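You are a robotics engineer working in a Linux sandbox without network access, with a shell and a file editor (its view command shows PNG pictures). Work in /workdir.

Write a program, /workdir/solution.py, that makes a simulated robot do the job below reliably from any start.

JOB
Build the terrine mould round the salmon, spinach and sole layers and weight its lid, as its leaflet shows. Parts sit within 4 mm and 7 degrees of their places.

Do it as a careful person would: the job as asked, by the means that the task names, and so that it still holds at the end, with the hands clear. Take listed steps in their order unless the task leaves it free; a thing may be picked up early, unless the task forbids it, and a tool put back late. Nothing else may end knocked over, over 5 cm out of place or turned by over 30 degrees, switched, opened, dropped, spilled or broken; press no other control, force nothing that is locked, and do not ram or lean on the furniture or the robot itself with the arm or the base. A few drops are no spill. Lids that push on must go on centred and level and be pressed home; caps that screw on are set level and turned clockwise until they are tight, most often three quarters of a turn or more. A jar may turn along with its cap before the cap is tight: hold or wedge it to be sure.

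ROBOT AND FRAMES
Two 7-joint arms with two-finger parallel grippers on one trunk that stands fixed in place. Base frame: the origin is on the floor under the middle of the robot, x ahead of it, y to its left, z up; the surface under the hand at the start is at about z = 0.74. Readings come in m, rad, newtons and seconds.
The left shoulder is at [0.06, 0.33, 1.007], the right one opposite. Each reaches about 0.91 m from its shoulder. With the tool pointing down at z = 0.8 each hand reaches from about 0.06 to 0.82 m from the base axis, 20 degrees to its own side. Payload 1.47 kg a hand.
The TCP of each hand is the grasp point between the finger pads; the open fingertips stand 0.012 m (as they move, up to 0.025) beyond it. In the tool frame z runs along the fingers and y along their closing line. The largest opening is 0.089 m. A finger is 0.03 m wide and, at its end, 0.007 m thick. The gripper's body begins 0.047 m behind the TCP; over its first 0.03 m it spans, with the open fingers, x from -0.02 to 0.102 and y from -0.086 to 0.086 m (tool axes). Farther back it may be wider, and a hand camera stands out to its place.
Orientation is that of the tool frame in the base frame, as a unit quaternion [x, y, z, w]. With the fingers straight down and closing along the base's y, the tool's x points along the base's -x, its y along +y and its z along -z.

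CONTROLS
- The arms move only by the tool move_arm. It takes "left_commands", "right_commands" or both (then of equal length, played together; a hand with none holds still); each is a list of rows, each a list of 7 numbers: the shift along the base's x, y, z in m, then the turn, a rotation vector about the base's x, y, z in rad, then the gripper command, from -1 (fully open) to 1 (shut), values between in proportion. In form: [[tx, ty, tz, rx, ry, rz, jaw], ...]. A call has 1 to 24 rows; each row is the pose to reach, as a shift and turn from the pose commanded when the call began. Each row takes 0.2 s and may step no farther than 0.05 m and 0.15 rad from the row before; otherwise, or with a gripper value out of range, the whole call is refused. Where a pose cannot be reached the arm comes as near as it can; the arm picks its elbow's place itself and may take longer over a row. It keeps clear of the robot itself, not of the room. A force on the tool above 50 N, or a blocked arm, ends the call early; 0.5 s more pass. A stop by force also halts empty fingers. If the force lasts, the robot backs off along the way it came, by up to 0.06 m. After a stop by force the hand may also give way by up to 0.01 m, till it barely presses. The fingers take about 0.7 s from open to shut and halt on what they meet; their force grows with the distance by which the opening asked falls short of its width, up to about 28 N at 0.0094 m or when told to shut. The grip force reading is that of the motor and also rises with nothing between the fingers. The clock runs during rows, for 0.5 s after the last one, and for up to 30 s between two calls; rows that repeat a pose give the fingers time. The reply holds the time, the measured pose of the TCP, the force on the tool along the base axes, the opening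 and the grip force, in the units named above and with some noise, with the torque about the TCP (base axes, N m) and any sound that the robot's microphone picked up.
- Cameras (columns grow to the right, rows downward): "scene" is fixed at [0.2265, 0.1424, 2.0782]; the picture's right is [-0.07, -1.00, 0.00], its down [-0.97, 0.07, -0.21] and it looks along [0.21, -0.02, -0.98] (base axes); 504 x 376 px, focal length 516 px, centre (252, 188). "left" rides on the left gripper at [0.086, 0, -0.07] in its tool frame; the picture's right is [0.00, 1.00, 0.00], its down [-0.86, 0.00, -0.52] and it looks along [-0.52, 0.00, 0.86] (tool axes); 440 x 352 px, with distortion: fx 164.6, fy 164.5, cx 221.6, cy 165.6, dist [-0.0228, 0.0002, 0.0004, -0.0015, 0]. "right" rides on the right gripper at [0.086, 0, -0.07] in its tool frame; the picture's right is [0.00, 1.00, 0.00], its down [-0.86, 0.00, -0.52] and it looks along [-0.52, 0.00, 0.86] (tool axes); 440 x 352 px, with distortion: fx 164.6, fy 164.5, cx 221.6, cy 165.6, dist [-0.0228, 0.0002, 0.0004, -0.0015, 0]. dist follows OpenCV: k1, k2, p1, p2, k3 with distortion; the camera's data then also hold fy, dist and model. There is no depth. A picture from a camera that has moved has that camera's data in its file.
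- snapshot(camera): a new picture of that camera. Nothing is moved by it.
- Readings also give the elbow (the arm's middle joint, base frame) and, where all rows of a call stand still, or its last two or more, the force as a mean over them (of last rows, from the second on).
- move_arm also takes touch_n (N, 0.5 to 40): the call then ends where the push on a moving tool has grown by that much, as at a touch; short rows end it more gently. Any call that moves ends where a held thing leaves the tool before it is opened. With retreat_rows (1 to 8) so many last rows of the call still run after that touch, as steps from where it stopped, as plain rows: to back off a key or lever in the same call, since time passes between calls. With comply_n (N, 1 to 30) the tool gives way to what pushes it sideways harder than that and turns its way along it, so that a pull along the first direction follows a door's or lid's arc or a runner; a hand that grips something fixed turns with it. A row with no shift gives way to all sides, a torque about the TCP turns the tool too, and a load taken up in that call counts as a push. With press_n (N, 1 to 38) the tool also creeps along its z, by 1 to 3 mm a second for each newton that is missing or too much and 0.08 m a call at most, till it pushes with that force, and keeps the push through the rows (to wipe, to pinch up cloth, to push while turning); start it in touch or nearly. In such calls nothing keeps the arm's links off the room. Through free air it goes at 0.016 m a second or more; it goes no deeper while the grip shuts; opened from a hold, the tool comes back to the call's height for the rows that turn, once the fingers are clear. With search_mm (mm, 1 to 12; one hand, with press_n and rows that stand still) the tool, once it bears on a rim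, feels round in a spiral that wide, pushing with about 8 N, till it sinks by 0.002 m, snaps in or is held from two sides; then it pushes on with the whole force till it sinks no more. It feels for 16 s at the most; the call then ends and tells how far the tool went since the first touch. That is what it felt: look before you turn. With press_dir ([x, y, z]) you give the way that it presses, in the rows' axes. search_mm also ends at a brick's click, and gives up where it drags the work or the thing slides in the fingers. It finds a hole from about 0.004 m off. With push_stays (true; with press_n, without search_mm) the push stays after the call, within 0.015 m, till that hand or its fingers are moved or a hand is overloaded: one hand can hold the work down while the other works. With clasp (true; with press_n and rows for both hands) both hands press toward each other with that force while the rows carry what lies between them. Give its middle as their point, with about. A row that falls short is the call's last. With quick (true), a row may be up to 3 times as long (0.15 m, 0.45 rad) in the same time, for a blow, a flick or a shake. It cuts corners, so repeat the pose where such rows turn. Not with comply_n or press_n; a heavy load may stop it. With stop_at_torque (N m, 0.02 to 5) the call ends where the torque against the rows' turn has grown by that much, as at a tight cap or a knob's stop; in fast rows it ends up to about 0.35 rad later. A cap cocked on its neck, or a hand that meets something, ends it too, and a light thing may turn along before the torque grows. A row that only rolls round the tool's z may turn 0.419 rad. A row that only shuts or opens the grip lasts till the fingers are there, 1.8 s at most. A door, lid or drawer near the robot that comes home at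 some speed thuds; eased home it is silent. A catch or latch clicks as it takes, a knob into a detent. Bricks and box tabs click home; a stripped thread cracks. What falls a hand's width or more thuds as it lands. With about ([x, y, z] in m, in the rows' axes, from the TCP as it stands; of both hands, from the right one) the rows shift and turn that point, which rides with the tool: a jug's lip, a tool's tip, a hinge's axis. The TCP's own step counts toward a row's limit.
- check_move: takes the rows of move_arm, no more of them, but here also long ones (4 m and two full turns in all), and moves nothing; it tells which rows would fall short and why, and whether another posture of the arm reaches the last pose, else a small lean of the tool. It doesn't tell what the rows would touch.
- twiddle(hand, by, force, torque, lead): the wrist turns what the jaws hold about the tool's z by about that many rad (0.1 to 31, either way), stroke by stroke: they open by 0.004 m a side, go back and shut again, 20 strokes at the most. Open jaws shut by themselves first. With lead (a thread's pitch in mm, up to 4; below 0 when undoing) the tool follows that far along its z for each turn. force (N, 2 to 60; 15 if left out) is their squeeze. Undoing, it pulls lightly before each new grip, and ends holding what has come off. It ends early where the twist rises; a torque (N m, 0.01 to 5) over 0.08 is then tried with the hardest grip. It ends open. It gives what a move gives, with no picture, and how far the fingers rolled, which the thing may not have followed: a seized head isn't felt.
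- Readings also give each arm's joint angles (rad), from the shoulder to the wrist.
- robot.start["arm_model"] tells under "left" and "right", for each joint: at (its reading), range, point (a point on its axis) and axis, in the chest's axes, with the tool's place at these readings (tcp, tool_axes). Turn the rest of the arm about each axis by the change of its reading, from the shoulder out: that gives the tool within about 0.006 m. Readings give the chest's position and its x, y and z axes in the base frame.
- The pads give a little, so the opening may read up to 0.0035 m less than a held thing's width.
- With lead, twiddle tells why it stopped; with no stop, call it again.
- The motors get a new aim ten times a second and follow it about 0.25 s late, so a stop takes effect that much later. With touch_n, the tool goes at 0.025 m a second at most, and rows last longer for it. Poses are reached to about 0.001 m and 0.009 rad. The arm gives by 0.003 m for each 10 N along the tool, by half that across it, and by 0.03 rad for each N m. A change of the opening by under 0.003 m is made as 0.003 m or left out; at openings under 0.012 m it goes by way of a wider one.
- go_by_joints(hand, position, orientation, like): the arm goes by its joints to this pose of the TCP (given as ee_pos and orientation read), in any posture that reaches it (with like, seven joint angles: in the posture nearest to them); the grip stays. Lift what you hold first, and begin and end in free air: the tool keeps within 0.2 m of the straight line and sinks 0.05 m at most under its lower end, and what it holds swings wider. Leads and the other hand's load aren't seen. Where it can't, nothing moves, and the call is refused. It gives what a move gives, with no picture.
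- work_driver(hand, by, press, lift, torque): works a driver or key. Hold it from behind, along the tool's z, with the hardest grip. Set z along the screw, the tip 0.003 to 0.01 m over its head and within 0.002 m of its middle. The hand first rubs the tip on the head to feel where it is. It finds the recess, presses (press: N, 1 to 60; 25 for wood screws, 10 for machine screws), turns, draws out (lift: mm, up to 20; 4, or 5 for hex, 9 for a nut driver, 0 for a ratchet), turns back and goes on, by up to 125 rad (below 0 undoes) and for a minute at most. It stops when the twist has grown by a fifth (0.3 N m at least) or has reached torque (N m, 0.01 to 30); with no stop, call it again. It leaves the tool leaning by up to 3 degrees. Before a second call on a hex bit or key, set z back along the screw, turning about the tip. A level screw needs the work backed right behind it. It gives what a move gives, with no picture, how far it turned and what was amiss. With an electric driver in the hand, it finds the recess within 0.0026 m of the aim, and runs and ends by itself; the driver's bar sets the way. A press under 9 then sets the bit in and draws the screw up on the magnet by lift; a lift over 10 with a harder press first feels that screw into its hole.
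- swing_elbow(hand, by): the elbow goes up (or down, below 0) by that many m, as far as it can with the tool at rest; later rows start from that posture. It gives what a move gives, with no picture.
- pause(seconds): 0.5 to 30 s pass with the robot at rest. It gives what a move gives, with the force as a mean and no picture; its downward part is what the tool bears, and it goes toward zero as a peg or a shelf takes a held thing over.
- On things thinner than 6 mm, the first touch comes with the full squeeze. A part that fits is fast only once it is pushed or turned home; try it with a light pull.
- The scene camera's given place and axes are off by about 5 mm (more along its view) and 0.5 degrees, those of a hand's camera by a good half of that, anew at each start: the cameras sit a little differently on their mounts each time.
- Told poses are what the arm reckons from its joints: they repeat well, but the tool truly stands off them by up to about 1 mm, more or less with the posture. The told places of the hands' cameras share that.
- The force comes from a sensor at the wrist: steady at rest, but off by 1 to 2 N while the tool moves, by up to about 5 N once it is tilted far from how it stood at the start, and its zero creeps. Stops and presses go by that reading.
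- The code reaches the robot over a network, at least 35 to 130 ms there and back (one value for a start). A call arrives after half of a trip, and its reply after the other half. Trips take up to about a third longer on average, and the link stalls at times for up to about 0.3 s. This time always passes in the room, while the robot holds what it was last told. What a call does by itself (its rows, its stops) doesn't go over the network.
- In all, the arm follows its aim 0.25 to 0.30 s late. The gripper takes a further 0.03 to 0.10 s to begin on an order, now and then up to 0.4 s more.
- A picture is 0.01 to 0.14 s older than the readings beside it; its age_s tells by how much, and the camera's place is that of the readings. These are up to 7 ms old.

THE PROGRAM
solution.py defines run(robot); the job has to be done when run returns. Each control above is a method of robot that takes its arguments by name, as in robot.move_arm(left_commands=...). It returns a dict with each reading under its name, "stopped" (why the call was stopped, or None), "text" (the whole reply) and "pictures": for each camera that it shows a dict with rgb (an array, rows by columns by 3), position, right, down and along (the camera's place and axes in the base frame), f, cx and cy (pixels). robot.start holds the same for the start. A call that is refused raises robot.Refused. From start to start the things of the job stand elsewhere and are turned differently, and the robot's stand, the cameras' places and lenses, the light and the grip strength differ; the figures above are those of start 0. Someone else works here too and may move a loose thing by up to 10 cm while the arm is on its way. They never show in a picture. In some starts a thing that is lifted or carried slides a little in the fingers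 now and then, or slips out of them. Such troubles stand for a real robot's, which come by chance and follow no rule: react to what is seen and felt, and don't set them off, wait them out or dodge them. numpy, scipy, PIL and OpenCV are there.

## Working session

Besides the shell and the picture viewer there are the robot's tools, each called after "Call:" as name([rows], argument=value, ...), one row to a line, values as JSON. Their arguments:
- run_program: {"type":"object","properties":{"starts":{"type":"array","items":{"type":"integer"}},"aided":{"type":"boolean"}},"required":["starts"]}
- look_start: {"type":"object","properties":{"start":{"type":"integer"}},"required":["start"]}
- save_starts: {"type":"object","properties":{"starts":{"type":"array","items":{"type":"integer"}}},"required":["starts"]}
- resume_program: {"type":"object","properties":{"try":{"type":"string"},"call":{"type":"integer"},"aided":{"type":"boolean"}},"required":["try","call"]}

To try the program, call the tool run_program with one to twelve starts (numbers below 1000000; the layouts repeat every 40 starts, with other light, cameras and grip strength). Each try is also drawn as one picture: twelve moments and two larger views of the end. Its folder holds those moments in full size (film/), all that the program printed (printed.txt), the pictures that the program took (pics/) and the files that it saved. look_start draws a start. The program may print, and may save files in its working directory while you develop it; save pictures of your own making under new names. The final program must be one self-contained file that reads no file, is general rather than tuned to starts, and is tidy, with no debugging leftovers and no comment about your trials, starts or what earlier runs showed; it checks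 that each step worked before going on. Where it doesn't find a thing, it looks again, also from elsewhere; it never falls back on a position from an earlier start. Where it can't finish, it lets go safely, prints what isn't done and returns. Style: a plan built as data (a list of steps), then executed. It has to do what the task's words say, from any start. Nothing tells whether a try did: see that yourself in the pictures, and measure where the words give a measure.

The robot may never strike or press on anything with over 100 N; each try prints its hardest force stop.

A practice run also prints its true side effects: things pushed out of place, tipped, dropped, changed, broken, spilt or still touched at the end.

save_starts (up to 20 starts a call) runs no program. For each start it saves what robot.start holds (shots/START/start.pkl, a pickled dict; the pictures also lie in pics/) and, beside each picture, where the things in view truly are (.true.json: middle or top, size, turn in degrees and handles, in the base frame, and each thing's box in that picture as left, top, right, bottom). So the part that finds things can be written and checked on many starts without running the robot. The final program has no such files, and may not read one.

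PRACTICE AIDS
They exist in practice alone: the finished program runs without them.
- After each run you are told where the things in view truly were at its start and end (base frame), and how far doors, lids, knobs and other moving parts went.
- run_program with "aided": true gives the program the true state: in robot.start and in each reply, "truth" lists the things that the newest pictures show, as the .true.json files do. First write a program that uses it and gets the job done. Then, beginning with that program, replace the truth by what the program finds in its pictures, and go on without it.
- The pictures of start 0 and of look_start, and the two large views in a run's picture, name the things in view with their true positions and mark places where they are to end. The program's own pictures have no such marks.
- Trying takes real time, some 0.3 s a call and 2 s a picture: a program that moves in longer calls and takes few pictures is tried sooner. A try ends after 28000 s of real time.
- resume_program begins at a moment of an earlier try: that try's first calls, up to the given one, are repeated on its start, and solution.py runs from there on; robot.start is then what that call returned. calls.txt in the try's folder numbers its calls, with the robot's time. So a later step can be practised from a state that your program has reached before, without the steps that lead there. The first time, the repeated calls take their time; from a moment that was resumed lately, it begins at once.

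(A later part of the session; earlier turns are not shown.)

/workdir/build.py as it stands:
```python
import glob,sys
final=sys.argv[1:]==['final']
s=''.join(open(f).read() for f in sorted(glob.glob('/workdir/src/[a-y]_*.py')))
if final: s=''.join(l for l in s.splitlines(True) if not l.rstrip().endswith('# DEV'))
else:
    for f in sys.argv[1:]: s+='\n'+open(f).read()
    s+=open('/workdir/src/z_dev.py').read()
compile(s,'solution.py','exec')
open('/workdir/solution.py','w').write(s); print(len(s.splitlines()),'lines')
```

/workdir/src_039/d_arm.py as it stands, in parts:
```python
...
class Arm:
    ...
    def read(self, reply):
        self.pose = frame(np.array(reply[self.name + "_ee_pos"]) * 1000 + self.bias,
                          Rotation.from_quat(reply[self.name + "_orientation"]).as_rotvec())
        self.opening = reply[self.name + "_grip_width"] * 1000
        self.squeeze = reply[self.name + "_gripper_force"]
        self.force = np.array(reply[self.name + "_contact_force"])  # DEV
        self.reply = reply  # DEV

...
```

Call:
run_program(starts=[249,245])

```text
start 249: the program ran to its end; ended at 125 s after 51 calls; force stops 0; side effects: terrine salmon is still touched; picture: runs/041_start249/film.png
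truly, at the start (base frame, m): mould base middle [0.586, 0.025, 0.749], turned -90.0 degrees; long wall middle [0.541, 0.297, 0.785], turned -82.0 degrees; end wall middle [0.488, 0.335, 0.785], turned -82.0 degrees; wall clamp middle [0.711, 0.149, 0.757], turned 38.0 degrees; long wall middle [0.589, 0.303, 0.785], turned -82.0 degrees; end wall middle [0.5, 0.245, 0.785], turned -82.0 degrees; wall clamp middle [0.426, 0.12, 0.757], turned -148.0 degrees; salmon layer middle [0.545, -0.194, 0.752], turned -92.0 degrees; spinach layer middle [0.623, -0.196, 0.752], turned -92.0 degrees; sole layer middle [0.467, -0.192, 0.752], turned -92.0 degrees; press lid middle [0.445, -0.009, 0.759], turned 36.0 degrees; press weight middle [0.706, 0.055, 0.755], turned 165.0 degrees; press weight middle [0.759, -0.214, 0.755], turned -99.0 degrees; draining rack middle [0.518, 0.293, 0.75], turned -82.0 degrees; fillet tray middle [0.545, -0.194, 0.744], turned -92.0 degrees
truly, at the end (base frame, m): mould base middle [0.586, 0.025, 0.749], turned -90.0 degrees; long wall middle [0.541, 0.297, 0.785], turned -82.0 degrees; end wall middle [0.488, 0.335, 0.785], turned -82.0 degrees; wall clamp middle [0.711, 0.149, 0.757], turned 38.0 degrees; long wall middle [0.589, 0.303, 0.785], turned -82.0 degrees; end wall middle [0.5, 0.245, 0.785], turned -82.0 degrees; wall clamp middle [0.426, 0.12, 0.757], turned -148.0 degrees; salmon layer middle [0.545, -0.194, 0.752], turned -92.0 degrees; spinach layer middle [0.623, -0.196, 0.752], turned -92.0 degrees; sole layer middle [0.467, -0.192, 0.752], turned -92.0 degrees; press lid middle [0.445, -0.009, 0.759], turned 36.0 degrees; press weight middle [0.706, 0.055, 0.755], turned 165.0 degrees; press weight middle [0.759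, -0.214, 0.755], turned -99.0 degrees; fillet tray middle [0.545, -0.194, 0.744], turned -92.0 degrees; wire rack middle [0.456, 0.54, 0.755], turned -90.0 degrees; draining rack middle [0.518, 0.293, 0.75], turned -82.0 degrees
Traceback (most recent call last):
  File "solution.py", line 1337, in run
    _run(robot)
    ~~~~^^^^^^^
  File "solution.py", line 1305, in run
    arm.set_opening(61); arm.set_opening(s); arm.play([arm.aimed] * 8)
                                             ~~~~~~~~^^^^^^^^^^^^^^^^^
  File "solution.py", line 593, in play
    raise Trouble(f"the {self.name} arm was stopped: {reply['stopped']}")
<run_path>.Trouble: the right arm was stopped: stopped in row 2 (right hand): the held thing left the tool; the commanded pose is now the measured one

start 245: the program ran to its end; ended at 188 s after 91 calls; force stops 0; side effects: none; picture: runs/041_start245/film.png
truly, at the start (base frame, m): mould base middle [0.462, -0.117, 0.749], turned -127.0 degrees; long wall middle [0.47, 0.115, 0.785], turned -90.0 degrees; end wall middle [0.422, 0.16, 0.785], turned -90.0 degrees; wall clamp middle [0.6, 0.102, 0.757], turned 178.0 degrees; long wall middle [0.518, 0.115, 0.785], turned -90.0 degrees; end wall middle [0.422, 0.07, 0.785], turned -90.0 degrees; wall clamp middle [0.297, 0.092, 0.757], turned 38.0 degrees; salmon layer middle [0.423, -0.364, 0.752], turned -94.0 degrees; spinach layer middle [0.5, -0.37, 0.752], turned -94.0 degrees; sole layer middle [0.345, -0.358, 0.752], turned -94.0 degrees; press lid middle [0.314, -0.115, 0.759], turned 91.0 degrees; press weight middle [0.614, -0.068, 0.755], turned -117.0 degrees; press weight middle [0.619, -0.162, 0.755], turned -25.0 degrees; fillet tray middle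 [0.423, -0.364, 0.744], turned -94.0 degrees; draining rack middle [0.446, 0.115, 0.75], turned -90.0 degrees
truly, at the end (base frame, m): mould base middle [0.462, -0.117, 0.749], turned -127.0 degrees; long wall middle [0.47, 0.115, 0.785], turned -90.0 degrees; end wall middle [0.422, 0.16, 0.785], turned -90.0 degrees; wall clamp middle [0.6, 0.102, 0.757], turned 178.0 degrees; long wall middle [0.518, 0.115, 0.785], turned -90.0 degrees; end wall middle [0.422, 0.07, 0.785], turned -90.0 degrees; wall clamp middle [0.297, 0.092, 0.757], turned 38.0 degrees; salmon layer middle [0.423, -0.364, 0.752], turned -94.0 degrees; spinach layer middle [0.5, -0.37, 0.752], turned -94.0 degrees; sole layer middle [0.345, -0.358, 0.752], turned -94.0 degrees; press lid middle [0.314, -0.115, 0.759], turned 91.0 degrees; press weight middle [0.614, -0.068, 0.755], turned -117.0 degrees; press weight middle [0.619, -0.162, 0.755], turned -25.0 degrees; spirit burner middle [0.406, 0.537, 0.758], turned -90.0 degrees; wood chip cup middle [0.324, 0.537, 0.75], turned -90.0 degrees; wire rack middle [0.356, 0.39, 0.755], turned -90.0 degrees
```

```bash
cd /workdir; grep -E "DENT|Trace|Error" runs/041*/log.txt; python3 build.py final
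```

```text
runs/041_start245/log.txt:DENT 46.2 47.199999999999996 2.0
runs/041_start245/log.txt:DENT 45.7 47.199999999999996 2.6
runs/041_start245/log.txt:DENT 45.2 46.800000000000004 3.6
runs/041_start245/log.txt:DENT 44.5 46.4 4.7
runs/041_start245/log.txt:DENT 45.7 46.800000000000004 3.1
runs/041_start245/log.txt:DENT 43 46.0 6.7
runs/041_start245/log.txt:DENT 45.7 47.199999999999996 2.4
runs/041_start245/log.txt:DENT 41 45.6 10.1
runs/041_start245/log.txt:DENT 45.7 46.800000000000004 3.3
runs/041_start245/log.txt:DENT 38 44.8 15.6
runs/041_start245/log.txt:DENT 45.7 46.800000000000004 2.7
runs/041_start245/log.txt:DENT 0 42.0 20.5
runs/041_start245/log.txt:DENT 45.7 45.6 0.1
runs/041_start249/log.txt:DENT 46.2 46.699999999999996 2.6
runs/041_start249/log.txt:Traceback (most recent call last):
1272 lines
```

```bash
cd /workdir; grep -A12 "^sight" runs/041_start249/log.txt | cut -c1-220 | tail -16; grep -h "left the" runs/0[234]*/log.txt | grep TROUBLE | sort | uniq -c; grep -l "left the" runs/0[234]*/log.txt
```

```text
  move r 4 [ 544.8 -194.3  790.3] err [-0.4 -0.3 -0.1] [0 4 2] F [ 0.3  0.  -0.5] w 60.9/0.1 t 112.1 
  off [-0.5 -0.5  0.3] [0 5 0]
  look 13 fit# 54
sight salmon layer [ 544.8 -194.5  743.7] [ 0.  -0.3 -0.8] [-0.4 -0.1  0.7] 0.95
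  move r 8 [ 544.8 -194.6  772.1] err [-0.2 -0.   0.3] [1 4 1] F [-0.1 -0.2 -0.3] w 60.9/0.0 t 114.5 
  move r 4 [ 544.8 -194.6  769.1] err [ 0.2 -0.  -0.2] [-1  6  1] F [ 0.6  0.2 -0.4] w 60.9/0.0 t 115.9 
  move r 2 [ 544.8 -194.6  769.1] err [ 0.3 -0.1  0.1] [-1  3  1] F [ 0.1  0.3 -0.2] w 46.7/3.0 t 117.1 
  off [ 0.6 -0.3 -0. ] [ 0  0 -1]
  look 14 fit# 56
slip [0.2 0.6 0. ] [-0.3 -0.4  0.8] w 46.7/3.0
  move r 2 [ 545.2 -194.8  769. ] err [0.  0.  0.1] [-1  3 -1] F [ 0.   0.4 -0.4] w 60.9/0.0 t 118.3 
  move r 2 [ 545.2 -194.8  769. ] err [0.  0.  0.1] [-1  0 -1] F [-0.1  0.4 -0.5] w 46.7/3.3 t 119.5 
  move r 8 [ 545.2 -194.8  769. ] err [0.  0.  0.1] [-1  0 -1] F [-0.1  0.2 -0.4] w 46.7/2.6 t 121.7 
DENT 46.2 46.699999999999996 2.6
  move r 2 [ 545.2 -194.8  769. ] err [0.  0.  0.1] [-1  0 -1] F [ 0.2  0.5 -0.7] w 60.9/0.1 t 122.9 
  move r 2 [ 545.2 -194.8  769. ] err [-0.2  0.   0.5] [-1  3 -1] F [-0.4  0.2  0.6] w 44.4/22.4 t 124.1 
      1 TROUBLE the left arm was stopped: stopped in row 3 (left hand): the held thing left the tool; the commanded pose is now the measured one
      2 TROUBLE the left arm was stopped: stopped in row 4 (left hand): the held thing left the tool; the commanded pose is now the measured one
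      2 TROUBLE the left arm was stopped: stopped in row 5 (left hand): the held thing left the tool; the commanded pose is now the measured one
      1 TROUBLE the left arm was stopped: stopped in row 6 (left hand): the held thing left the tool; the commanded pose is now the measured one
      1 TROUBLE the right arm was stopped: stopped in row 20 (right hand): the held thing left the tool; the commanded pose is now the measured one
      2 TROUBLE the right arm was stopped: stopped in row 3 (right hand): the held thing left the tool; the commanded pose is now the measured one
      7 TROUBLE the right arm was stopped: stopped in row 4 (right hand): the held thing left the tool; the commanded pose is now the measured one
      3 TROUBLE the right arm was stopped: stopped in row 5 (right hand): the held thing left the tool; the commanded pose is now the measured one
      2 TROUBLE the right arm was stopped: stopped in row 6 (right hand): the held thing left the tool; the commanded pose is now the measured one
      1 TROUBLE the right arm was stopped: stopped in row 7 (right hand): the held thing left the tool; the commanded pose is now the measured one
runs/020_start36/log.txt
runs/021_start36/log.txt
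runs/021_start39/log.txt
runs/022_start52/log.txt
runs/022_start76/log.txt
runs/023_start101/log.txt
runs/023_start54/log.txt
runs/024_start90/log.txt
runs/025_start99/log.txt
runs/026_start111/log.txt
runs/026_start117/log.txt
runs/027_start204/log.txt
runs/028_start216/log.txt
runs/029_start220/log.txt
runs/029_start223/log.txt
runs/041_start249/log.txt
```

```bash
cd /workdir; python3 - <<'EOF'
import sys,re,glob,numpy as np
n=0; mx=[]
for f in sorted(glob.glob('runs/0[1-4]*/log.txt')):
    for s in open(f).read().split('CHOOSE')[1:]:
        if 'layer' in s[:20]:
            a=np.array([(float(w),float(x)) for w,x in re.findall(r' w ([34]\d\.\d)/([\d.]+)',s)]).reshape(-1,2)
            if len(a):
                n+=1; mx.append(a[:,1].max())
                if a[:,1].max()>8.3: print(f,s[:16],a[a[:,1].argmax()],a[0],a[-1])
print(n,np.percentile(mx,[0,5,25,50,75,90,95,99]))
EOF
grep -n "" runs/041_start249/calls.txt | tail -8 | cut -c1-260
```

```text
runs/028_start219/log.txt  spinach layer [ [46.9  9.6] [46.9  9.6] [46.9  8.5]
runs/041_start245/log.txt  salmon layer [  [42. 21.] [47.2  2.1] [45.6  0.1]
runs/041_start249/log.txt  salmon layer [  [44.4 22.4] [46.7  3. ] [46.4  2.5]
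460 [3.3   4.1   4.675 5.5   6.4   7.    7.5   7.9  ]
44:44 117.1 s move_arm
45:45 117.1 s snapshot
46:46 118.3 s move_arm
47:47 119.5 s move_arm
48:48 121.7 s move_arm
49:49 122.9 s move_arm
50:50 124.1 s move_arm
51:51 124.7 s move_arm
```

```bash
cd /workdir; python3 build.py final; python3 lint.py 2>/dev/null; grep -nE "LOG|DEV|open\(|pickle|truth" solution.py; md5sum solution.py; cp solution.py /tmp/final_candidate.py
```

```text
1272 lines
unused def run
attrs never read set()
long lines []
[]
292eb7cbc84259ab3ee153b5da4ff091  solution.py
```

Call:
run_program(starts=[250,251,252,253,254,255,256,257,258,259])

```text
start 250: the program ran to its end; ended at 688 s after 395 calls; force stops 0; side effects: none; picture: runs/042_start250/film.png
truly, at the start (base frame, m): mould base middle [0.525, 0.016, 0.749], turned -75.0 degrees; long wall middle [0.528, 0.281, 0.785], turned -102.0 degrees; end wall middle [0.491, 0.335, 0.785], turned -102.0 degrees; wall clamp middle [0.382, 0.137, 0.757], turned -88.0 degrees; long wall middle [0.575, 0.271, 0.785], turned -102.0 degrees; end wall middle [0.472, 0.247, 0.785], turned -102.0 degrees; wall clamp middle [0.348, 0.248, 0.757], turned -156.0 degrees; salmon layer middle [0.452, -0.221, 0.752], turned -90.0 degrees; spinach layer middle [0.53, -0.22, 0.752], turned -90.0 degrees; sole layer middle [0.374, -0.221, 0.752], turned -90.0 degrees; press lid middle [0.381, 0.018, 0.759], turned 90.0 degrees; press weight middle [0.657, 0.253, 0.755], turned -171.0 degrees; press weight middle [0.671, -0.069, 0.755], turned 77.0 degrees; fillet tray middle [0.452, -0.221, 0.744], turned -90.0 degrees; draining rack middle [0.505, 0.286, 0.75], turned -102.0 degrees
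truly, at the end (base frame, m): mould base middle [0.525, 0.016, 0.749], turned -75.0 degrees; long wall middle [0.497, 0.009, 0.785], turned 105.0 degrees; end wall middle [0.544, -0.056, 0.785], turned -165.0 degrees; wall clamp middle [0.543, -0.056, 0.817], turned 105.0 degrees; long wall middle [0.553, 0.024, 0.785], turned -75.0 degrees; end wall middle [0.506, 0.089, 0.785], turned -165.0 degrees; wall clamp middle [0.506, 0.088, 0.817], turned -75.0 degrees; press lid middle [0.525, 0.016, 0.827], turned 105.0 degrees; press weight middle [0.533, -0.02, 0.833], turned -81.0 degrees; press weight middle [0.515, 0.053, 0.833], turned -179.0 degrees; wire rack middle [0.406, 0.54, 0.755], turned -90.0 degrees; drip plate middle [0.566, 0.545, 0.757], turned -90.0 degrees; wood chip cup middle [0.374, 0.687, 0.75], turned -90.0 degrees; draining rack middle [0.505, 0.286, 0.75], turned -102.0 degrees; fillet tray middle [0.452, -0.221, 0.744], turned -90.0 degrees; press ram middle [0.561, -0.678, 0.789], turned -90.0 degrees
The mould is built.

start 251: the program ran to its end; ended at 1382 s after 567 calls; force stops 0; side effects: none; picture: runs/042_start251/film.png
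truly, at the start (base frame, m): mould base middle [0.572, -0.118, 0.749], turned -81.0 degrees; long wall middle [0.57, 0.115, 0.785], turned -90.0 degrees; end wall middle [0.522, 0.16, 0.785], turned -90.0 degrees; wall clamp middle [0.402, 0.2, 0.757], turned -44.0 degrees; long wall middle [0.618, 0.115, 0.785], turned -90.0 degrees; end wall middle [0.522, 0.07, 0.785], turned -90.0 degrees; wall clamp middle [0.414, 0.054, 0.757], turned 114.0 degrees; salmon layer middle [0.57, -0.371, 0.752], turned -89.0 degrees; spinach layer middle [0.648, -0.369, 0.752], turned -89.0 degrees; sole layer middle [0.492, -0.373, 0.752], turned -89.0 degrees; press lid middle [0.418, -0.087, 0.759], turned 105.0 degrees; press weight middle [0.697, -0.095, 0.755], turned -141.0 degrees; press weight middle [0.706, 0.049, 0.755], turned 69.0 degrees; fillet tray middle [0.57, -0.371, 0.744], turned -89.0 degrees; draining rack middle [0.546, 0.115, 0.75], turned -90.0 degrees; wire rack middle [0.456, 0.39, 0.755], turned -90.0 degrees
truly, at the end (base frame, m): mould base middle [0.572, -0.118, 0.749], turned -81.0 degrees; long wall middle [0.601, -0.113, 0.785], turned -81.0 degrees; end wall middle [0.586, -0.127, 0.82], turned -140.0 degrees; wall clamp middle [0.402, 0.2, 0.757], turned -44.0 degrees; long wall middle [0.543, -0.123, 0.785], turned 99.0 degrees; end wall middle [0.584, -0.192, 0.785], turned -171.0 degrees; wall clamp middle [0.414, 0.054, 0.757], turned 114.0 degrees; sole layer middle [0.572, -0.119, 0.8], turned -80.0 degrees; press lid middle [0.418, -0.087, 0.759], turned 105.0 degrees; press weight middle [0.697, -0.095, 0.755], turned -141.0 degrees; press weight middle [0.706, 0.049, 0.755], turned 69.0 degrees; wood chip cup middle [0.424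, 0.537, 0.75], turned -90.0 degrees; wire rack middle [0.434, 0.389, 0.755], turned -89.0 degrees; spirit burner middle [0.506, 0.537, 0.758], turned -90.0 degrees; fillet tray middle [0.57, -0.371, 0.744], turned -89.0 degrees; sardine tray middle [0.461, 0.673, 0.744], turned -90.0 degrees
Once more: the right arm was stopped: stopped in row 11 (right hand): the held thing left the tool; the commanded pose is now the measured one
Once more: the end wall is not where it was
Once more: the end wall is not where it was
Once more: the hand met something beside the end wall
Once more: the hand met something beside the end wall
Once more: the end wall is not where it was
Once more: the end wall is not in the fingers
Once more: the end wall is not in the fingers
Once more: the end wall is not in the fingers
Stopped, as the end wall does not get to its place. Not done: end wall, clamp, lid, weight

start 252: the program ran to its end; ended at 736 s after 431 calls; force stops 0; side effects: none; picture: runs/042_start252/film.png
truly, at the start (base frame, m): mould base middle [0.635, -0.092, 0.749], turned 92.0 degrees; long wall middle [0.594, 0.186, 0.785], turned -112.0 degrees; end wall middle [0.566, 0.246, 0.785], turned -112.0 degrees; wall clamp middle [0.464, 0.28, 0.757], turned -35.0 degrees; long wall middle [0.638, 0.168, 0.785], turned -112.0 degrees; end wall middle [0.532, 0.163, 0.785], turned -112.0 degrees; wall clamp middle [0.472, 0.122, 0.761], turned -51.0 degrees; salmon layer middle [0.628, -0.322, 0.752], turned -93.0 degrees; spinach layer middle [0.706, -0.325, 0.752], turned -93.0 degrees; sole layer middle [0.55, -0.318, 0.752], turned -93.0 degrees; press lid middle [0.505, -0.028, 0.759], turned -103.0 degrees; press weight middle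 [0.76, 0.01, 0.755], turned 17.0 degrees; press weight middle [0.769, -0.107, 0.755], turned -162.0 degrees; fillet tray middle [0.628, -0.322, 0.744], turned -93.0 degrees; draining rack middle [0.572, 0.195, 0.75], turned -112.0 degrees; wire rack middle [0.506, 0.44, 0.755], turned -90.0 degrees
truly, at the end (base frame, m): mould base middle [0.635, -0.092, 0.749], turned 92.0 degrees; long wall middle [0.664, -0.09, 0.785], turned -88.0 degrees; end wall middle [0.631, -0.017, 0.785], turned -178.0 degrees; wall clamp middle [0.633, -0.017, 0.817], turned 92.0 degrees; long wall middle [0.606, -0.093, 0.785], turned 92.0 degrees; end wall middle [0.639, -0.166, 0.785], turned 2.0 degrees; wall clamp middle [0.639, -0.166, 0.817], turned -88.0 degrees; sole layer middle [0.634, -0.091, 0.8], turned -87.0 degrees; press lid middle [0.634, -0.093, 0.827], turned -88.0 degrees; press weight middle [0.635, -0.131, 0.833], turned 72.0 degrees; press weight middle [0.633, -0.056, 0.833], turned -72.0 degrees; wire rack middle [0.506, 0.44, 0.755], turned -90.0 degrees; drip plate middle [0.666, 0.445, 0.757], turned -90.0 degrees; fillet tray middle [0.628, -0.322, 0.744], turned -93.0 degrees; draining rack middle [0.572, 0.195, 0.75], turned -112.0 degrees
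Once more: the right arm was stopped: stopped in row 7 (right hand): the held thing left the tool; the commanded pose is now the measured one
The mould is built.

start 253: the program ran to its end; ended at 701 s after 405 calls; force stops 0; side effects: none; picture: runs/042_start253/film.png
truly, at the start (base frame, m): mould base middle [0.618, -0.041, 0.749], turned -91.0 degrees; long wall middle [0.572, 0.238, 0.785], turned -77.0 degrees; end wall middle [0.515, 0.271, 0.785], turned -77.0 degrees; wall clamp middle [0.767, 0.246, 0.757], turned 47.0 degrees; long wall middle [0.618, 0.249, 0.785], turned -77.0 degrees; end wall middle [0.535, 0.183, 0.785], turned -77.0 degrees; wall clamp middle [0.465, 0.071, 0.757], turned 68.0 degrees; salmon layer middle [0.559, -0.27, 0.752], turned -95.0 degrees; spinach layer middle [0.637, -0.277, 0.752], turned -95.0 degrees; sole layer middle [0.481, -0.263, 0.752], turned -95.0 degrees; press lid middle [0.496, -0.067, 0.759], turned 104.0 degrees; press weight middle [0.762, 0.053, 0.755], turned -38.0 degrees; press weight middle [0.763, -0.188, 0.755], turned -82.0 degrees; fillet tray middle [0.559, -0.27, 0.744], turned -95.0 degrees; draining rack middle [0.548, 0.232, 0.75], turned -77.0 degrees
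truly, at the end (base frame, m): mould base middle [0.618, -0.041, 0.749], turned -91.0 degrees; long wall middle [0.589, -0.041, 0.785], turned 89.0 degrees; end wall middle [0.62, 0.033, 0.785], turned 179.0 degrees; wall clamp middle [0.618, 0.033, 0.817], turned 89.0 degrees; long wall middle [0.647, -0.042, 0.785], turned 89.0 degrees; end wall middle [0.616, -0.116, 0.785], turned -1.0 degrees; wall clamp middle [0.617, -0.117, 0.817], turned 89.0 degrees; press lid middle [0.617, -0.042, 0.827], turned 89.0 degrees; press weight middle [0.618, -0.005, 0.833], turned -122.0 degrees; press weight middle [0.617, -0.08, 0.833], turned -137.0 degrees; wire rack middle [0.506, 0.49, 0.755], turned -90.0 degrees; fillet tray middle [0.559, -0.27, 0.744], turned -95.0 degrees; draining rack middle [0.549, 0.232, 0.75], turned -77.0 degrees; drip plate middle [0.666, 0.495, 0.757], turned -90.0 degrees
The mould is built.

start 254: the program ran to its end; ended at 764 s after 434 calls; force stops 0; side effects: none; picture: runs/042_start254/film.png
truly, at the start (base frame, m): mould base middle [0.634, 0.008, 0.749], turned 169.0 degrees; long wall middle [0.62, 0.215, 0.785], turned -90.0 degrees; end wall middle [0.572, 0.26, 0.785], turned -90.0 degrees; wall clamp middle [0.76, 0.183, 0.757], turned -100.0 degrees; long wall middle [0.668, 0.215, 0.785], turned -90.0 degrees; end wall middle [0.572, 0.17, 0.785], turned -90.0 degrees; wall clamp middle [0.439, 0.193, 0.757], turned 115.0 degrees; salmon layer middle [0.632, -0.277, 0.752], turned -91.0 degrees; spinach layer middle [0.71, -0.278, 0.752], turned -91.0 degrees; sole layer middle [0.554, -0.276, 0.752], turned -91.0 degrees; press lid middle [0.457, 0.015, 0.759], turned 83.0 degrees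; press weight middle [0.539, -0.133, 0.755], turned 124.0 degrees; press weight middle [0.728, -0.123, 0.755], turned -36.0 degrees; fillet tray middle [0.632, -0.277, 0.744], turned -91.0 degrees; draining rack middle [0.596, 0.215, 0.75], turned -90.0 degrees; fish terrine leaflet middle [0.92, -0.126, 0.873], turned -91.0 degrees
truly, at the end (base frame, m): mould base middle [0.634, 0.008, 0.749], turned 169.0 degrees; long wall middle [0.628, -0.021, 0.785], turned 169.0 degrees; end wall middle [0.561, 0.021, 0.785], turned -101.0 degrees; wall clamp middle [0.56, 0.021, 0.817], turned -11.0 degrees; long wall middle [0.639, 0.036, 0.785], turned 170.0 degrees; end wall middle [0.707, -0.006, 0.785], turned -101.0 degrees; wall clamp middle [0.707, -0.006, 0.817], turned 169.0 degrees; press lid middle [0.633, 0.007, 0.827], turned 169.0 degrees; press weight middle [0.596, 0.014, 0.833], turned -86.0 degrees; press weight middle [0.67, 0.0, 0.833], turned -86.0 degrees; wire rack middle [0.506, 0.49, 0.755], turned -90.0 degrees; wood chip cup middle [0.474, 0.637, 0.75], turned -90.0 degrees; spirit burner middle [0.556, 0.637, 0.758], turned -90.0 degrees; drip plate middle [0.666, 0.495, 0.757], turned -90.0 degrees; fillet tray middle [0.632, -0.277, 0.744], turned -91.0 degrees; draining rack middle [0.596, 0.215, 0.75], turned -90.0 degrees
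Once more: the spinach layer is not where it was
The mould is built.

start 255: the program ran to its end; ended at 756 s after 428 calls; force stops 0; side effects: none; picture: runs/042_start255/film.png
truly, at the start (base frame, m): mould base middle [0.619, -0.017, 0.749], turned -116.0 degrees; long wall middle [0.62, 0.215, 0.785], turned -90.0 degrees; end wall middle [0.572, 0.26, 0.785], turned -90.0 degrees; wall clamp middle [0.464, 0.32, 0.757], turned 130.0 degrees; long wall middle [0.668, 0.215, 0.785], turned -90.0 degrees; end wall middle [0.572, 0.17, 0.785], turned -90.0 degrees; wall clamp middle [0.742, 0.194, 0.757], turned -118.0 degrees; salmon layer middle [0.616, -0.267, 0.752], turned -94.0 degrees; spinach layer middle [0.694, -0.273, 0.752], turned -94.0 degrees; sole layer middle [0.539, -0.262, 0.752], turned -94.0 degrees; press lid middle [0.471, -0.018, 0.759], turned -93.0 degrees; press weight middle [0.762, 0.053, 0.755], turned -64.0 degrees; press weight middle [0.755, 0.283, 0.755], turned -152.0 degrees; draining rack middle [0.596, 0.215, 0.75], turned -90.0 degrees; fillet tray middle [0.616, -0.267, 0.744], turned -94.0 degrees; wire rack middle [0.506, 0.49, 0.755], turned -90.0 degrees
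truly, at the end (base frame, m): mould base middle [0.619, -0.017, 0.749], turned -116.0 degrees; long wall middle [0.593, -0.004, 0.785], turned 64.0 degrees; end wall middle [0.586, -0.084, 0.785], turned -26.0 degrees; wall clamp middle [0.586, -0.083, 0.817], turned -116.0 degrees; long wall middle [0.645, -0.03, 0.785], turned 64.0 degrees; end wall middle [0.653, 0.049, 0.785], turned 154.0 degrees; wall clamp middle [0.652, 0.05, 0.817], turned -117.0 degrees; press lid middle [0.62, -0.016, 0.827], turned 64.0 degrees; press weight middle [0.603, -0.05, 0.833], turned 8.0 degrees; press weight middle [0.637, 0.018, 0.833], turned 99.0 degrees; wire rack middle [0.506, 0.49, 0.755], turned -90.0 degrees; wood chip cup middle [0.474, 0.637, 0.75], turned -90.0 degrees; spirit burner middle [0.556, 0.637, 0.758], turned -90.0 degrees; drip plate middle [0.666, 0.495, 0.757], turned -90.0 degrees; fillet tray middle [0.616, -0.267, 0.744], turned -94.0 degrees; draining rack middle [0.592, 0.215, 0.75], turned -89.0 degrees
Once more: the left arm was stopped: stopped in row 5 (left hand): the held thing left the tool; the commanded pose is now the measured one
The mould is built.

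start 256: the program ran to its end; ended at 758 s after 431 calls; force stops 0; side effects: none; picture: runs/042_start256/film.png
truly, at the start (base frame, m): mould base middle [0.644, -0.089, 0.749], turned -91.0 degrees; long wall middle [0.631, 0.156, 0.785], turned -84.0 degrees; end wall middle [0.579, 0.196, 0.785], turned -84.0 degrees; wall clamp middle [0.557, 0.302, 0.757], turned 132.0 degrees; long wall middle [0.679, 0.161, 0.785], turned -84.0 degrees; end wall middle [0.588, 0.107, 0.785], turned -84.0 degrees; wall clamp middle [0.454, 0.234, 0.757], turned 39.0 degrees; salmon layer middle [0.568, -0.322, 0.752], turned -91.0 degrees; spinach layer middle [0.646, -0.323, 0.752], turned -91.0 degrees; sole layer middle [0.49, -0.321, 0.752], turned -91.0 degrees; press lid middle [0.474, -0.052, 0.759], turned -122.0 degrees; press weight middle [0.744, -0.294, 0.755], turned -8.0 degrees; press weight middle [0.764, -0.087, 0.755], turned 77.0 degrees; sardine middle [0.483, 0.723, 0.752], turned -90.0 degrees; wood chip cup middle [0.474, 0.587, 0.75], turned -90.0 degrees; sardine tray middle [0.511, 0.723, 0.744], turned -90.0 degrees
truly, at the end (base frame, m): mould base middle [0.644, -0.089, 0.749], turned -91.0 degrees; long wall middle [0.674, -0.089, 0.785], turned -91.0 degrees; end wall middle [0.646, -0.015, 0.785], turned 179.0 degrees; wall clamp middle [0.646, -0.015, 0.817], turned -92.0 degrees; long wall middle [0.615, -0.089, 0.785], turned -91.0 degrees; end wall middle [0.643, -0.163, 0.785], turned -1.0 degrees; wall clamp middle [0.643, -0.164, 0.817], turned 89.0 degrees; sole layer middle [0.645, -0.089, 0.8], turned -91.0 degrees; press lid middle [0.646, -0.089, 0.827], turned -91.0 degrees; press weight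 middle [0.645, -0.125, 0.833], turned -136.0 degrees; press weight middle [0.647, -0.051, 0.833], turned 173.0 degrees; wire rack middle [0.506, 0.44, 0.755], turned -90.0 degrees; fillet tray middle [0.568, -0.322, 0.744], turned -91.0 degrees; drip plate middle [0.666, 0.445, 0.757], turned -90.0 degrees
Once more: the end wall has slid to the fingertips
The mould is built.

start 257: the program ran to its end; ended at 703 s after 398 calls; force stops 0; side effects: none; picture: runs/042_start257/film.png
truly, at the start (base frame, m): mould base middle [0.569, 0.024, 0.749], turned -92.0 degrees; long wall middle [0.52, 0.265, 0.785], turned -90.0 degrees; end wall middle [0.472, 0.31, 0.785], turned -90.0 degrees; wall clamp middle [0.344, 0.376, 0.757], turned 81.0 degrees; long wall middle [0.568, 0.265, 0.785], turned -90.0 degrees; end wall middle [0.472, 0.22, 0.785], turned -90.0 degrees; wall clamp middle [0.691, 0.318, 0.757], turned -131.0 degrees; salmon layer middle [0.46, -0.211, 0.752], turned -99.0 degrees; spinach layer middle [0.537, -0.224, 0.752], turned -99.0 degrees; sole layer middle [0.383, -0.199, 0.752], turned -99.0 degrees; press lid middle [0.41, -0.006, 0.759], turned 48.0 degrees; press weight middle [0.672, -0.038, 0.755], turned 130.0 degrees; press weight middle [0.67, 0.22, 0.755], turned -107.0 degrees; fillet tray middle [0.46, -0.211, 0.744], turned -99.0 degrees; draining rack middle [0.496, 0.265, 0.75], turned -90.0 degrees; wire rack middle [0.406, 0.54, 0.755], turned -90.0 degrees
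truly, at the end (base frame, m): mould base middle [0.569, 0.024, 0.749], turned -92.0 degrees; long wall middle [0.54, 0.025, 0.785], turned 88.0 degrees; end wall middle [0.567, -0.05, 0.785], turned 178.0 degrees; wall clamp middle [0.566, -0.051, 0.817], turned 88.0 degrees; long wall middle [0.598, 0.023, 0.785], turned -92.0 degrees; end wall middle [0.571, 0.099, 0.785], turned 178.0 degrees; wall clamp middle [0.572, 0.098, 0.817], turned 88.0 degrees; press lid middle [0.569, 0.024, 0.827], turned 88.0 degrees; press weight middle [0.568, -0.014, 0.833], turned 38.0 degrees; press weight middle [0.571, 0.061, 0.833], turned -168.0 degrees; wire rack middle [0.406, 0.54, 0.755], turned -90.0 degrees; drip plate middle [0.566, 0.545, 0.757], turned -90.0 degrees; wood chip cup middle [0.374, 0.687, 0.75], turned -90.0 degrees; draining rack middle [0.496, 0.265, 0.75], turned -90.0 degrees; fillet tray middle [0.46, -0.211, 0.744], turned -99.0 degrees; press ram middle [0.561, -0.678, 0.789], turned -90.0 degrees
The mould is built.

start 258: the program ran to its end; ended at 835 s after 462 calls; force stops 0; side effects: none; picture: runs/042_start258/film.png
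truly, at the start (base frame, m): mould base middle [0.611, 0.029, 0.749], turned -95.0 degrees; long wall middle [0.584, 0.304, 0.785], turned -105.0 degrees; end wall middle [0.549, 0.36, 0.785], turned -105.0 degrees; wall clamp middle [0.47, 0.139, 0.757], turned -45.0 degrees; long wall middle [0.63, 0.291, 0.785], turned -105.0 degrees; end wall middle [0.525, 0.273, 0.785], turned -105.0 degrees; wall clamp middle [0.411, 0.272, 0.757], turned 179.0 degrees; salmon layer middle [0.52, -0.218, 0.752], turned -91.0 degrees; spinach layer middle [0.598, -0.22, 0.752], turned -91.0 degrees; sole layer middle [0.442, -0.216, 0.752], turned -91.0 degrees; press lid middle [0.449, 0.0, 0.759], turned -1.0 degrees; press weight middle [0.704, -0.178, 0.755], turned -113.0 degrees; press weight middle [0.736, 0.145, 0.755], turned -171.0 degrees; fillet tray middle [0.52, -0.218, 0.744], turned -91.0 degrees; draining rack middle [0.56, 0.31, 0.75], turned -105.0 degrees
truly, at the end (base frame, m): mould base middle [0.611, 0.029, 0.749], turned -95.0 degrees; long wall middle [0.582, 0.032, 0.785], turned 85.0 degrees; end wall middle [0.604, -0.045, 0.785], turned 174.0 degrees; wall clamp middle [0.619, 0.103, 0.817], turned 85.0 degrees; long wall middle [0.64, 0.026, 0.785], turned -95.0 degrees; end wall middle [0.618, 0.104, 0.785], turned 175.0 degrees; wall clamp middle [0.605, -0.045, 0.817], turned -95.0 degrees; press lid middle [0.611, 0.029, 0.827], turned 85.0 degrees; press weight middle [0.608, -0.009, 0.833], turned -20.0 degrees; press weight middle [0.615, 0.067, 0.833], turned -109.0 degrees; wire rack middle [0.456, 0.54, 0.755], turned -90.0 degrees; draining rack middle [0.561, 0.31, 0.75], turned -106.0 degrees; drip plate middle [0.616,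 0.545, 0.757], turned -90.0 degrees; fillet tray middle [0.52, -0.218, 0.744], turned -91.0 degrees; press ram middle [0.611, -0.678, 0.789], turned -90.0 degrees
Once more: the right arm was stopped: stopped in row 4 (right hand): the held thing left the tool; the commanded pose is now the measured one
Once more: the left arm was stopped: stopped in row 5 (left hand): the held thing left the tool; the commanded pose is now the measured one
The mould is built.

start 259: the program ran to its end; ended at 684 s after 395 calls; force stops 0; side effects: none; picture: runs/042_start259/film.png
truly, at the start (base frame, m): mould base middle [0.586, 0.075, 0.749], turned -90.0 degrees; long wall middle [0.653, 0.348, 0.785], turned -88.0 degrees; end wall middle [0.603, 0.391, 0.785], turned -88.0 degrees; wall clamp middle [0.423, 0.359, 0.757], turned -33.0 degrees; long wall middle [0.701, 0.349, 0.785], turned -88.0 degrees; end wall middle [0.606, 0.301, 0.785], turned -88.0 degrees; wall clamp middle [0.49, 0.142, 0.757], turned -21.0 degrees; salmon layer middle [0.62, -0.177, 0.752], turned -93.0 degrees; spinach layer middle [0.698, -0.18, 0.752], turned -93.0 degrees; sole layer middle [0.542, -0.173, 0.752], turned -93.0 degrees; press lid middle [0.42, 0.11, 0.759], turned -81.0 degrees; press weight middle [0.72, 0.096, 0.755], turned 139.0 degrees; press weight middle [0.693, -0.037, 0.755], turned -112.0 degrees; draining rack middle [0.629, 0.347, 0.75], turned -88.0 degrees; wire rack middle [0.456, 0.59, 0.755], turned -90.0 degrees; fillet tray middle [0.62, -0.177, 0.744], turned -93.0 degrees
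truly, at the end (base frame, m): mould base middle [0.586, 0.075, 0.749], turned -90.0 degrees; long wall middle [0.557, 0.075, 0.785], turned 90.0 degrees; end wall middle [0.587, 0.0, 0.785], turned -180.0 degrees; wall clamp middle [0.586, 0.0, 0.817], turned 90.0 degrees; long wall middle [0.615, 0.075, 0.785], turned -90.0 degrees; end wall middle [0.586, 0.15, 0.785], turned 180.0 degrees; wall clamp middle [0.586, 0.149, 0.817], turned 90.0 degrees; press lid middle [0.586, 0.074, 0.827], turned -90.0 degrees; press weight middle [0.586, 0.111, 0.833], turned 53.0 degrees; press weight middle [0.586, 0.036, 0.833], turned 8.0 degrees; wire rack middle [0.456, 0.59, 0.755], turned -90.0 degrees; drip plate middle [0.616, 0.595, 0.757], turned -90.0 degrees; press ram middle [0.611, -0.628, 0.789], turned -90.0 degrees; draining rack middle [0.629, 0.347, 0.75], turned -88.0 degrees; spirit burner middle [0.506, 0.737, 0.758], turned -90.0 degrees
The mould is built.
```

View /workdir/runs/042_start251/film.png

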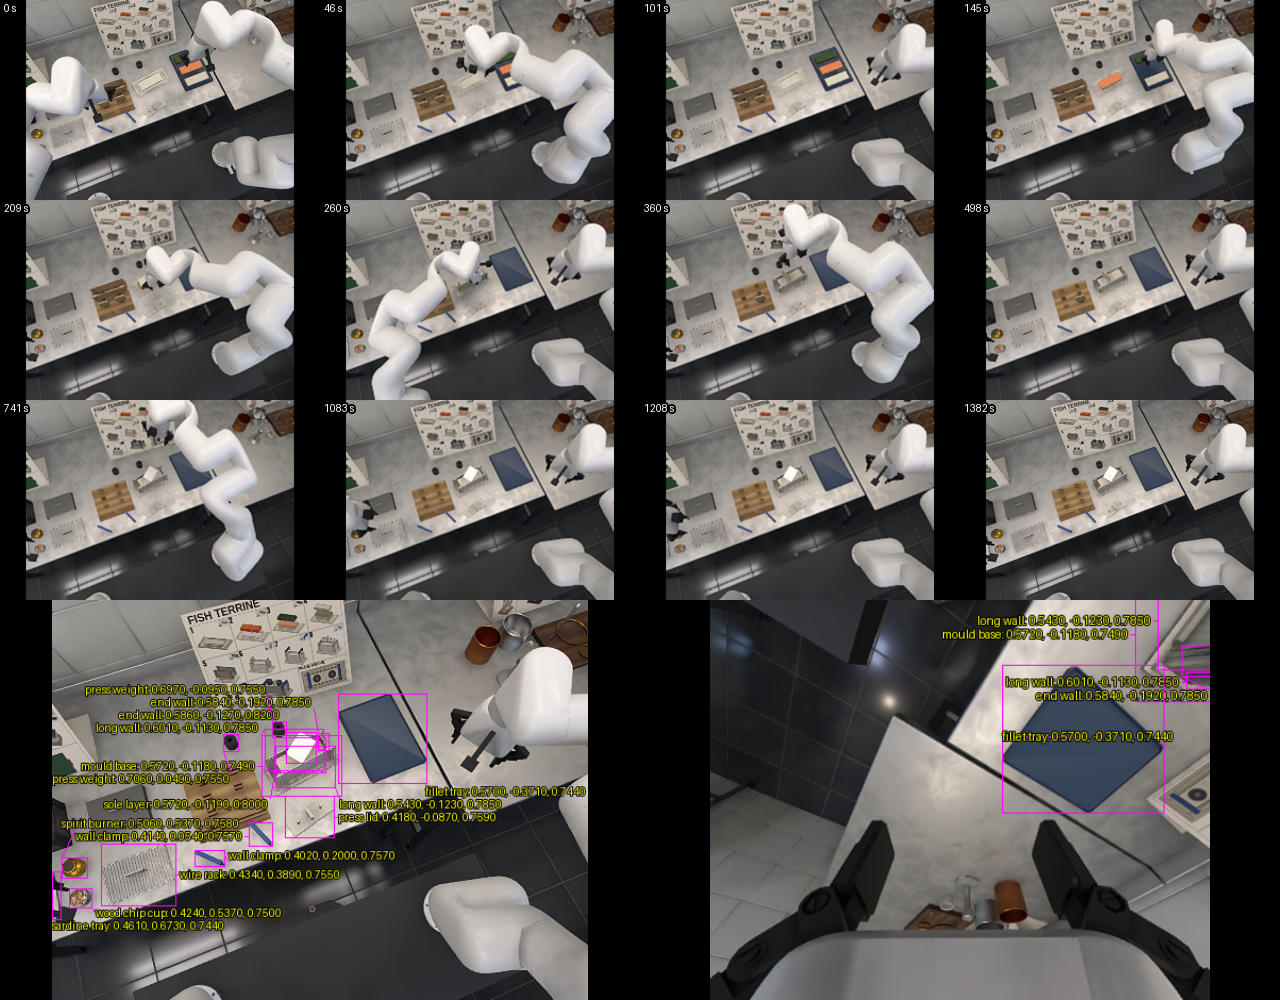

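```bash
cd /workdir; rm -rf src_042; cp -r src src_042; ls runs/042_start251/film; grep -v "move_arm$\|snapshot$\|go_by_joints$" runs/042_start251/calls.txt | head -20; ls runs/042_start251/pics | grep png | tr '\n' ' ' | cut -c1-2500
```

```text
00_0s.png
01_46s.png
02_101s.png
03_145s.png
04_209s.png
05_260s.png
06_360s.png
07_498s.png
08_741s.png
09_1083s.png
10_1208s.png
11_1382s.png
000_left.png 000_right.png 000_scene.png 003_left.png 006_left.png 008_left.png 012_right.png 014_right.png 017_right.png 022_right.png 025_right.png 027_right.png 035_left.png 038_left.png 040_left.png 048_right.png 052_right.png 057_right.png 063_right.png 065_right.png 072_right.png 076_right.png 082_right.png 085_right.png 090_right.png 094_right.png 097_right.png 103_right.png 107_right.png 112_right.png 116_right.png 120_right.png 125_right.png 127_right.png 133_right.png 136_right.png 143_left.png 146_left.png 151_left.png 158_left.png 160_left.png 164_left.png 169_left.png 176_left.png 179_left.png 186_right.png 189_right.png 193_right.png 198_right.png 201_right.png 205_right.png 209_right.png 217_right.png 219_right.png 225_right.png 228_right.png 232_right.png 242_right.png 244_right.png 246_right.png 249_right.png 252_right.png 254_right.png 258_left.png 260_left.png 262_left.png 265_right.png 267_right.png 269_right.png 274_left.png 276_left.png 278_left.png 284_right.png 287_right.png 291_right.png 296_right.png 298_right.png 308_right.png 310_right.png 315_right.png 322_right.png 324_right.png 326_right.png 329_right.png 331_right.png 333_right.png 337_left.png 339_left.png 341_left.png 344_right.png 346_right.png 348_right.png 353_left.png 355_left.png 357_left.png 363_right.png 370_right.png 372_right.png 374_right.png 377_right.png 379_right.png 382_right.png 385_left.png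 387_left.png 390_left.png 393_right.png 395_right.png 397_right.png 401_left.png 403_left.png 405_left.png 411_right.png 414_right.png 424_right.png 426_right.png 428_right.png 431_right.png 433_right.png 435_right.png 439_left.png 441_left.png 443_left.png 446_right.png 448_right.png 450_right.png 454_left.png 456_left.png 458_left.png 463_left.png 466_left.png 476_right.png 478_right.png 480_right.png 484_left.png 486_left.png 488_left.png 493_left.png 496_left.png 504_right.png 506_right.png 508_right.png 512_left.png 514_left.png 516_left.png 519_left.png 521_left.png 523_left.png 526_right.png 528_right.png 530_right.png 534_left.png 536_left.png 538_left.png 543_left.png 546_left.png 558_right.png 560_right.png 562_right.png 566_left.png 568_left.png 570_left.png 575_left.png 578_left.png 590_right.png 592_right.png 594_right.png 598_left.png 600_left.png 602_left.png 607_left.png 610_left.png 
```

```bash
cd /workdir; cat mont.py | head -20; sed -n 225,256p runs/042_start251/calls.txt | tr '\n' ';'; python3 - <<'EOF'
import cv2,numpy as np,glob
names=[232,242,246,249,252,254,284,287,291,296,298,308,310,315,322,329,363,411,414,466]
ims=[]
for n in names:
    f=glob.glob(f'/workdir/runs/042_start251/pics/{n:03d}_*.png')[0]
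    im=cv2.imread(f)[:290]; cv2.putText(im,str(n),(5,20),0,.7,(0,255,255),2); ims.append(im)
cv2.imwrite('/workdir/v/a.png',np.vstack([np.hstack(ims[i:i+4]) for i in range(0,20,4)]))
EOF
```

```text
import sys,cv2,numpy as np
def mont(files,out,scale=2,cols=2):
    ims=[cv2.resize(cv2.imread(f) if isinstance(f,str) else f,None,fx=scale,fy=scale,interpolation=cv2.INTER_CUBIC) for f in files]
    h=max(i.shape[0] for i in ims); w=max(i.shape[1] for i in ims)
    ims=[cv2.copyMakeBorder(i,0,h-i.shape[0],0,w-i.shape[1],0) for i in ims]
    while len(ims)%cols: ims.append(np.zeros_like(ims[0]))
    cv2.imwrite(out,np.vstack([np.hstack(ims[j:j+cols]) for j in range(0,len(ims),cols)]))
if __name__=='__main__':
    mont(sys.argv[4:],sys.argv[1],float(sys.argv[2]),int(sys.argv[3]))
225 424.1 s go_by_joints;226 424.2 s snapshot;227 428.0 s go_by_joints;228 428.1 s snapshot;229 431.8 s go_by_joints;230 433.5 s go_by_joints;231 433.5 s snapshot;232 435.7 s go_by_joints;233 435.7 s snapshot;234 439.6 s go_by_joints;235 439.6 s snapshot;236 460.7 s go_by_joints;237 462.2 s move_arm;238 463.4 s go_by_joints;239 463.5 s snapshot;240 467.5 s move_arm;241 467.6 s snapshot;242 471.5 s move_arm;243 471.6 s snapshot;244 498.2 s go_by_joints;245 499.7 s move_arm;246 503.0 s go_by_joints;247 504.9 s move_arm;248 505.0 s snapshot;249 506.4 s move_arm;250 507.8 s move_arm;251 507.8 s snapshot;252 510.5 s move_arm;253 511.9 s move_arm;254 513.2 s move_arm;255 513.3 s snapshot;256 514.6 s move_arm;
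```

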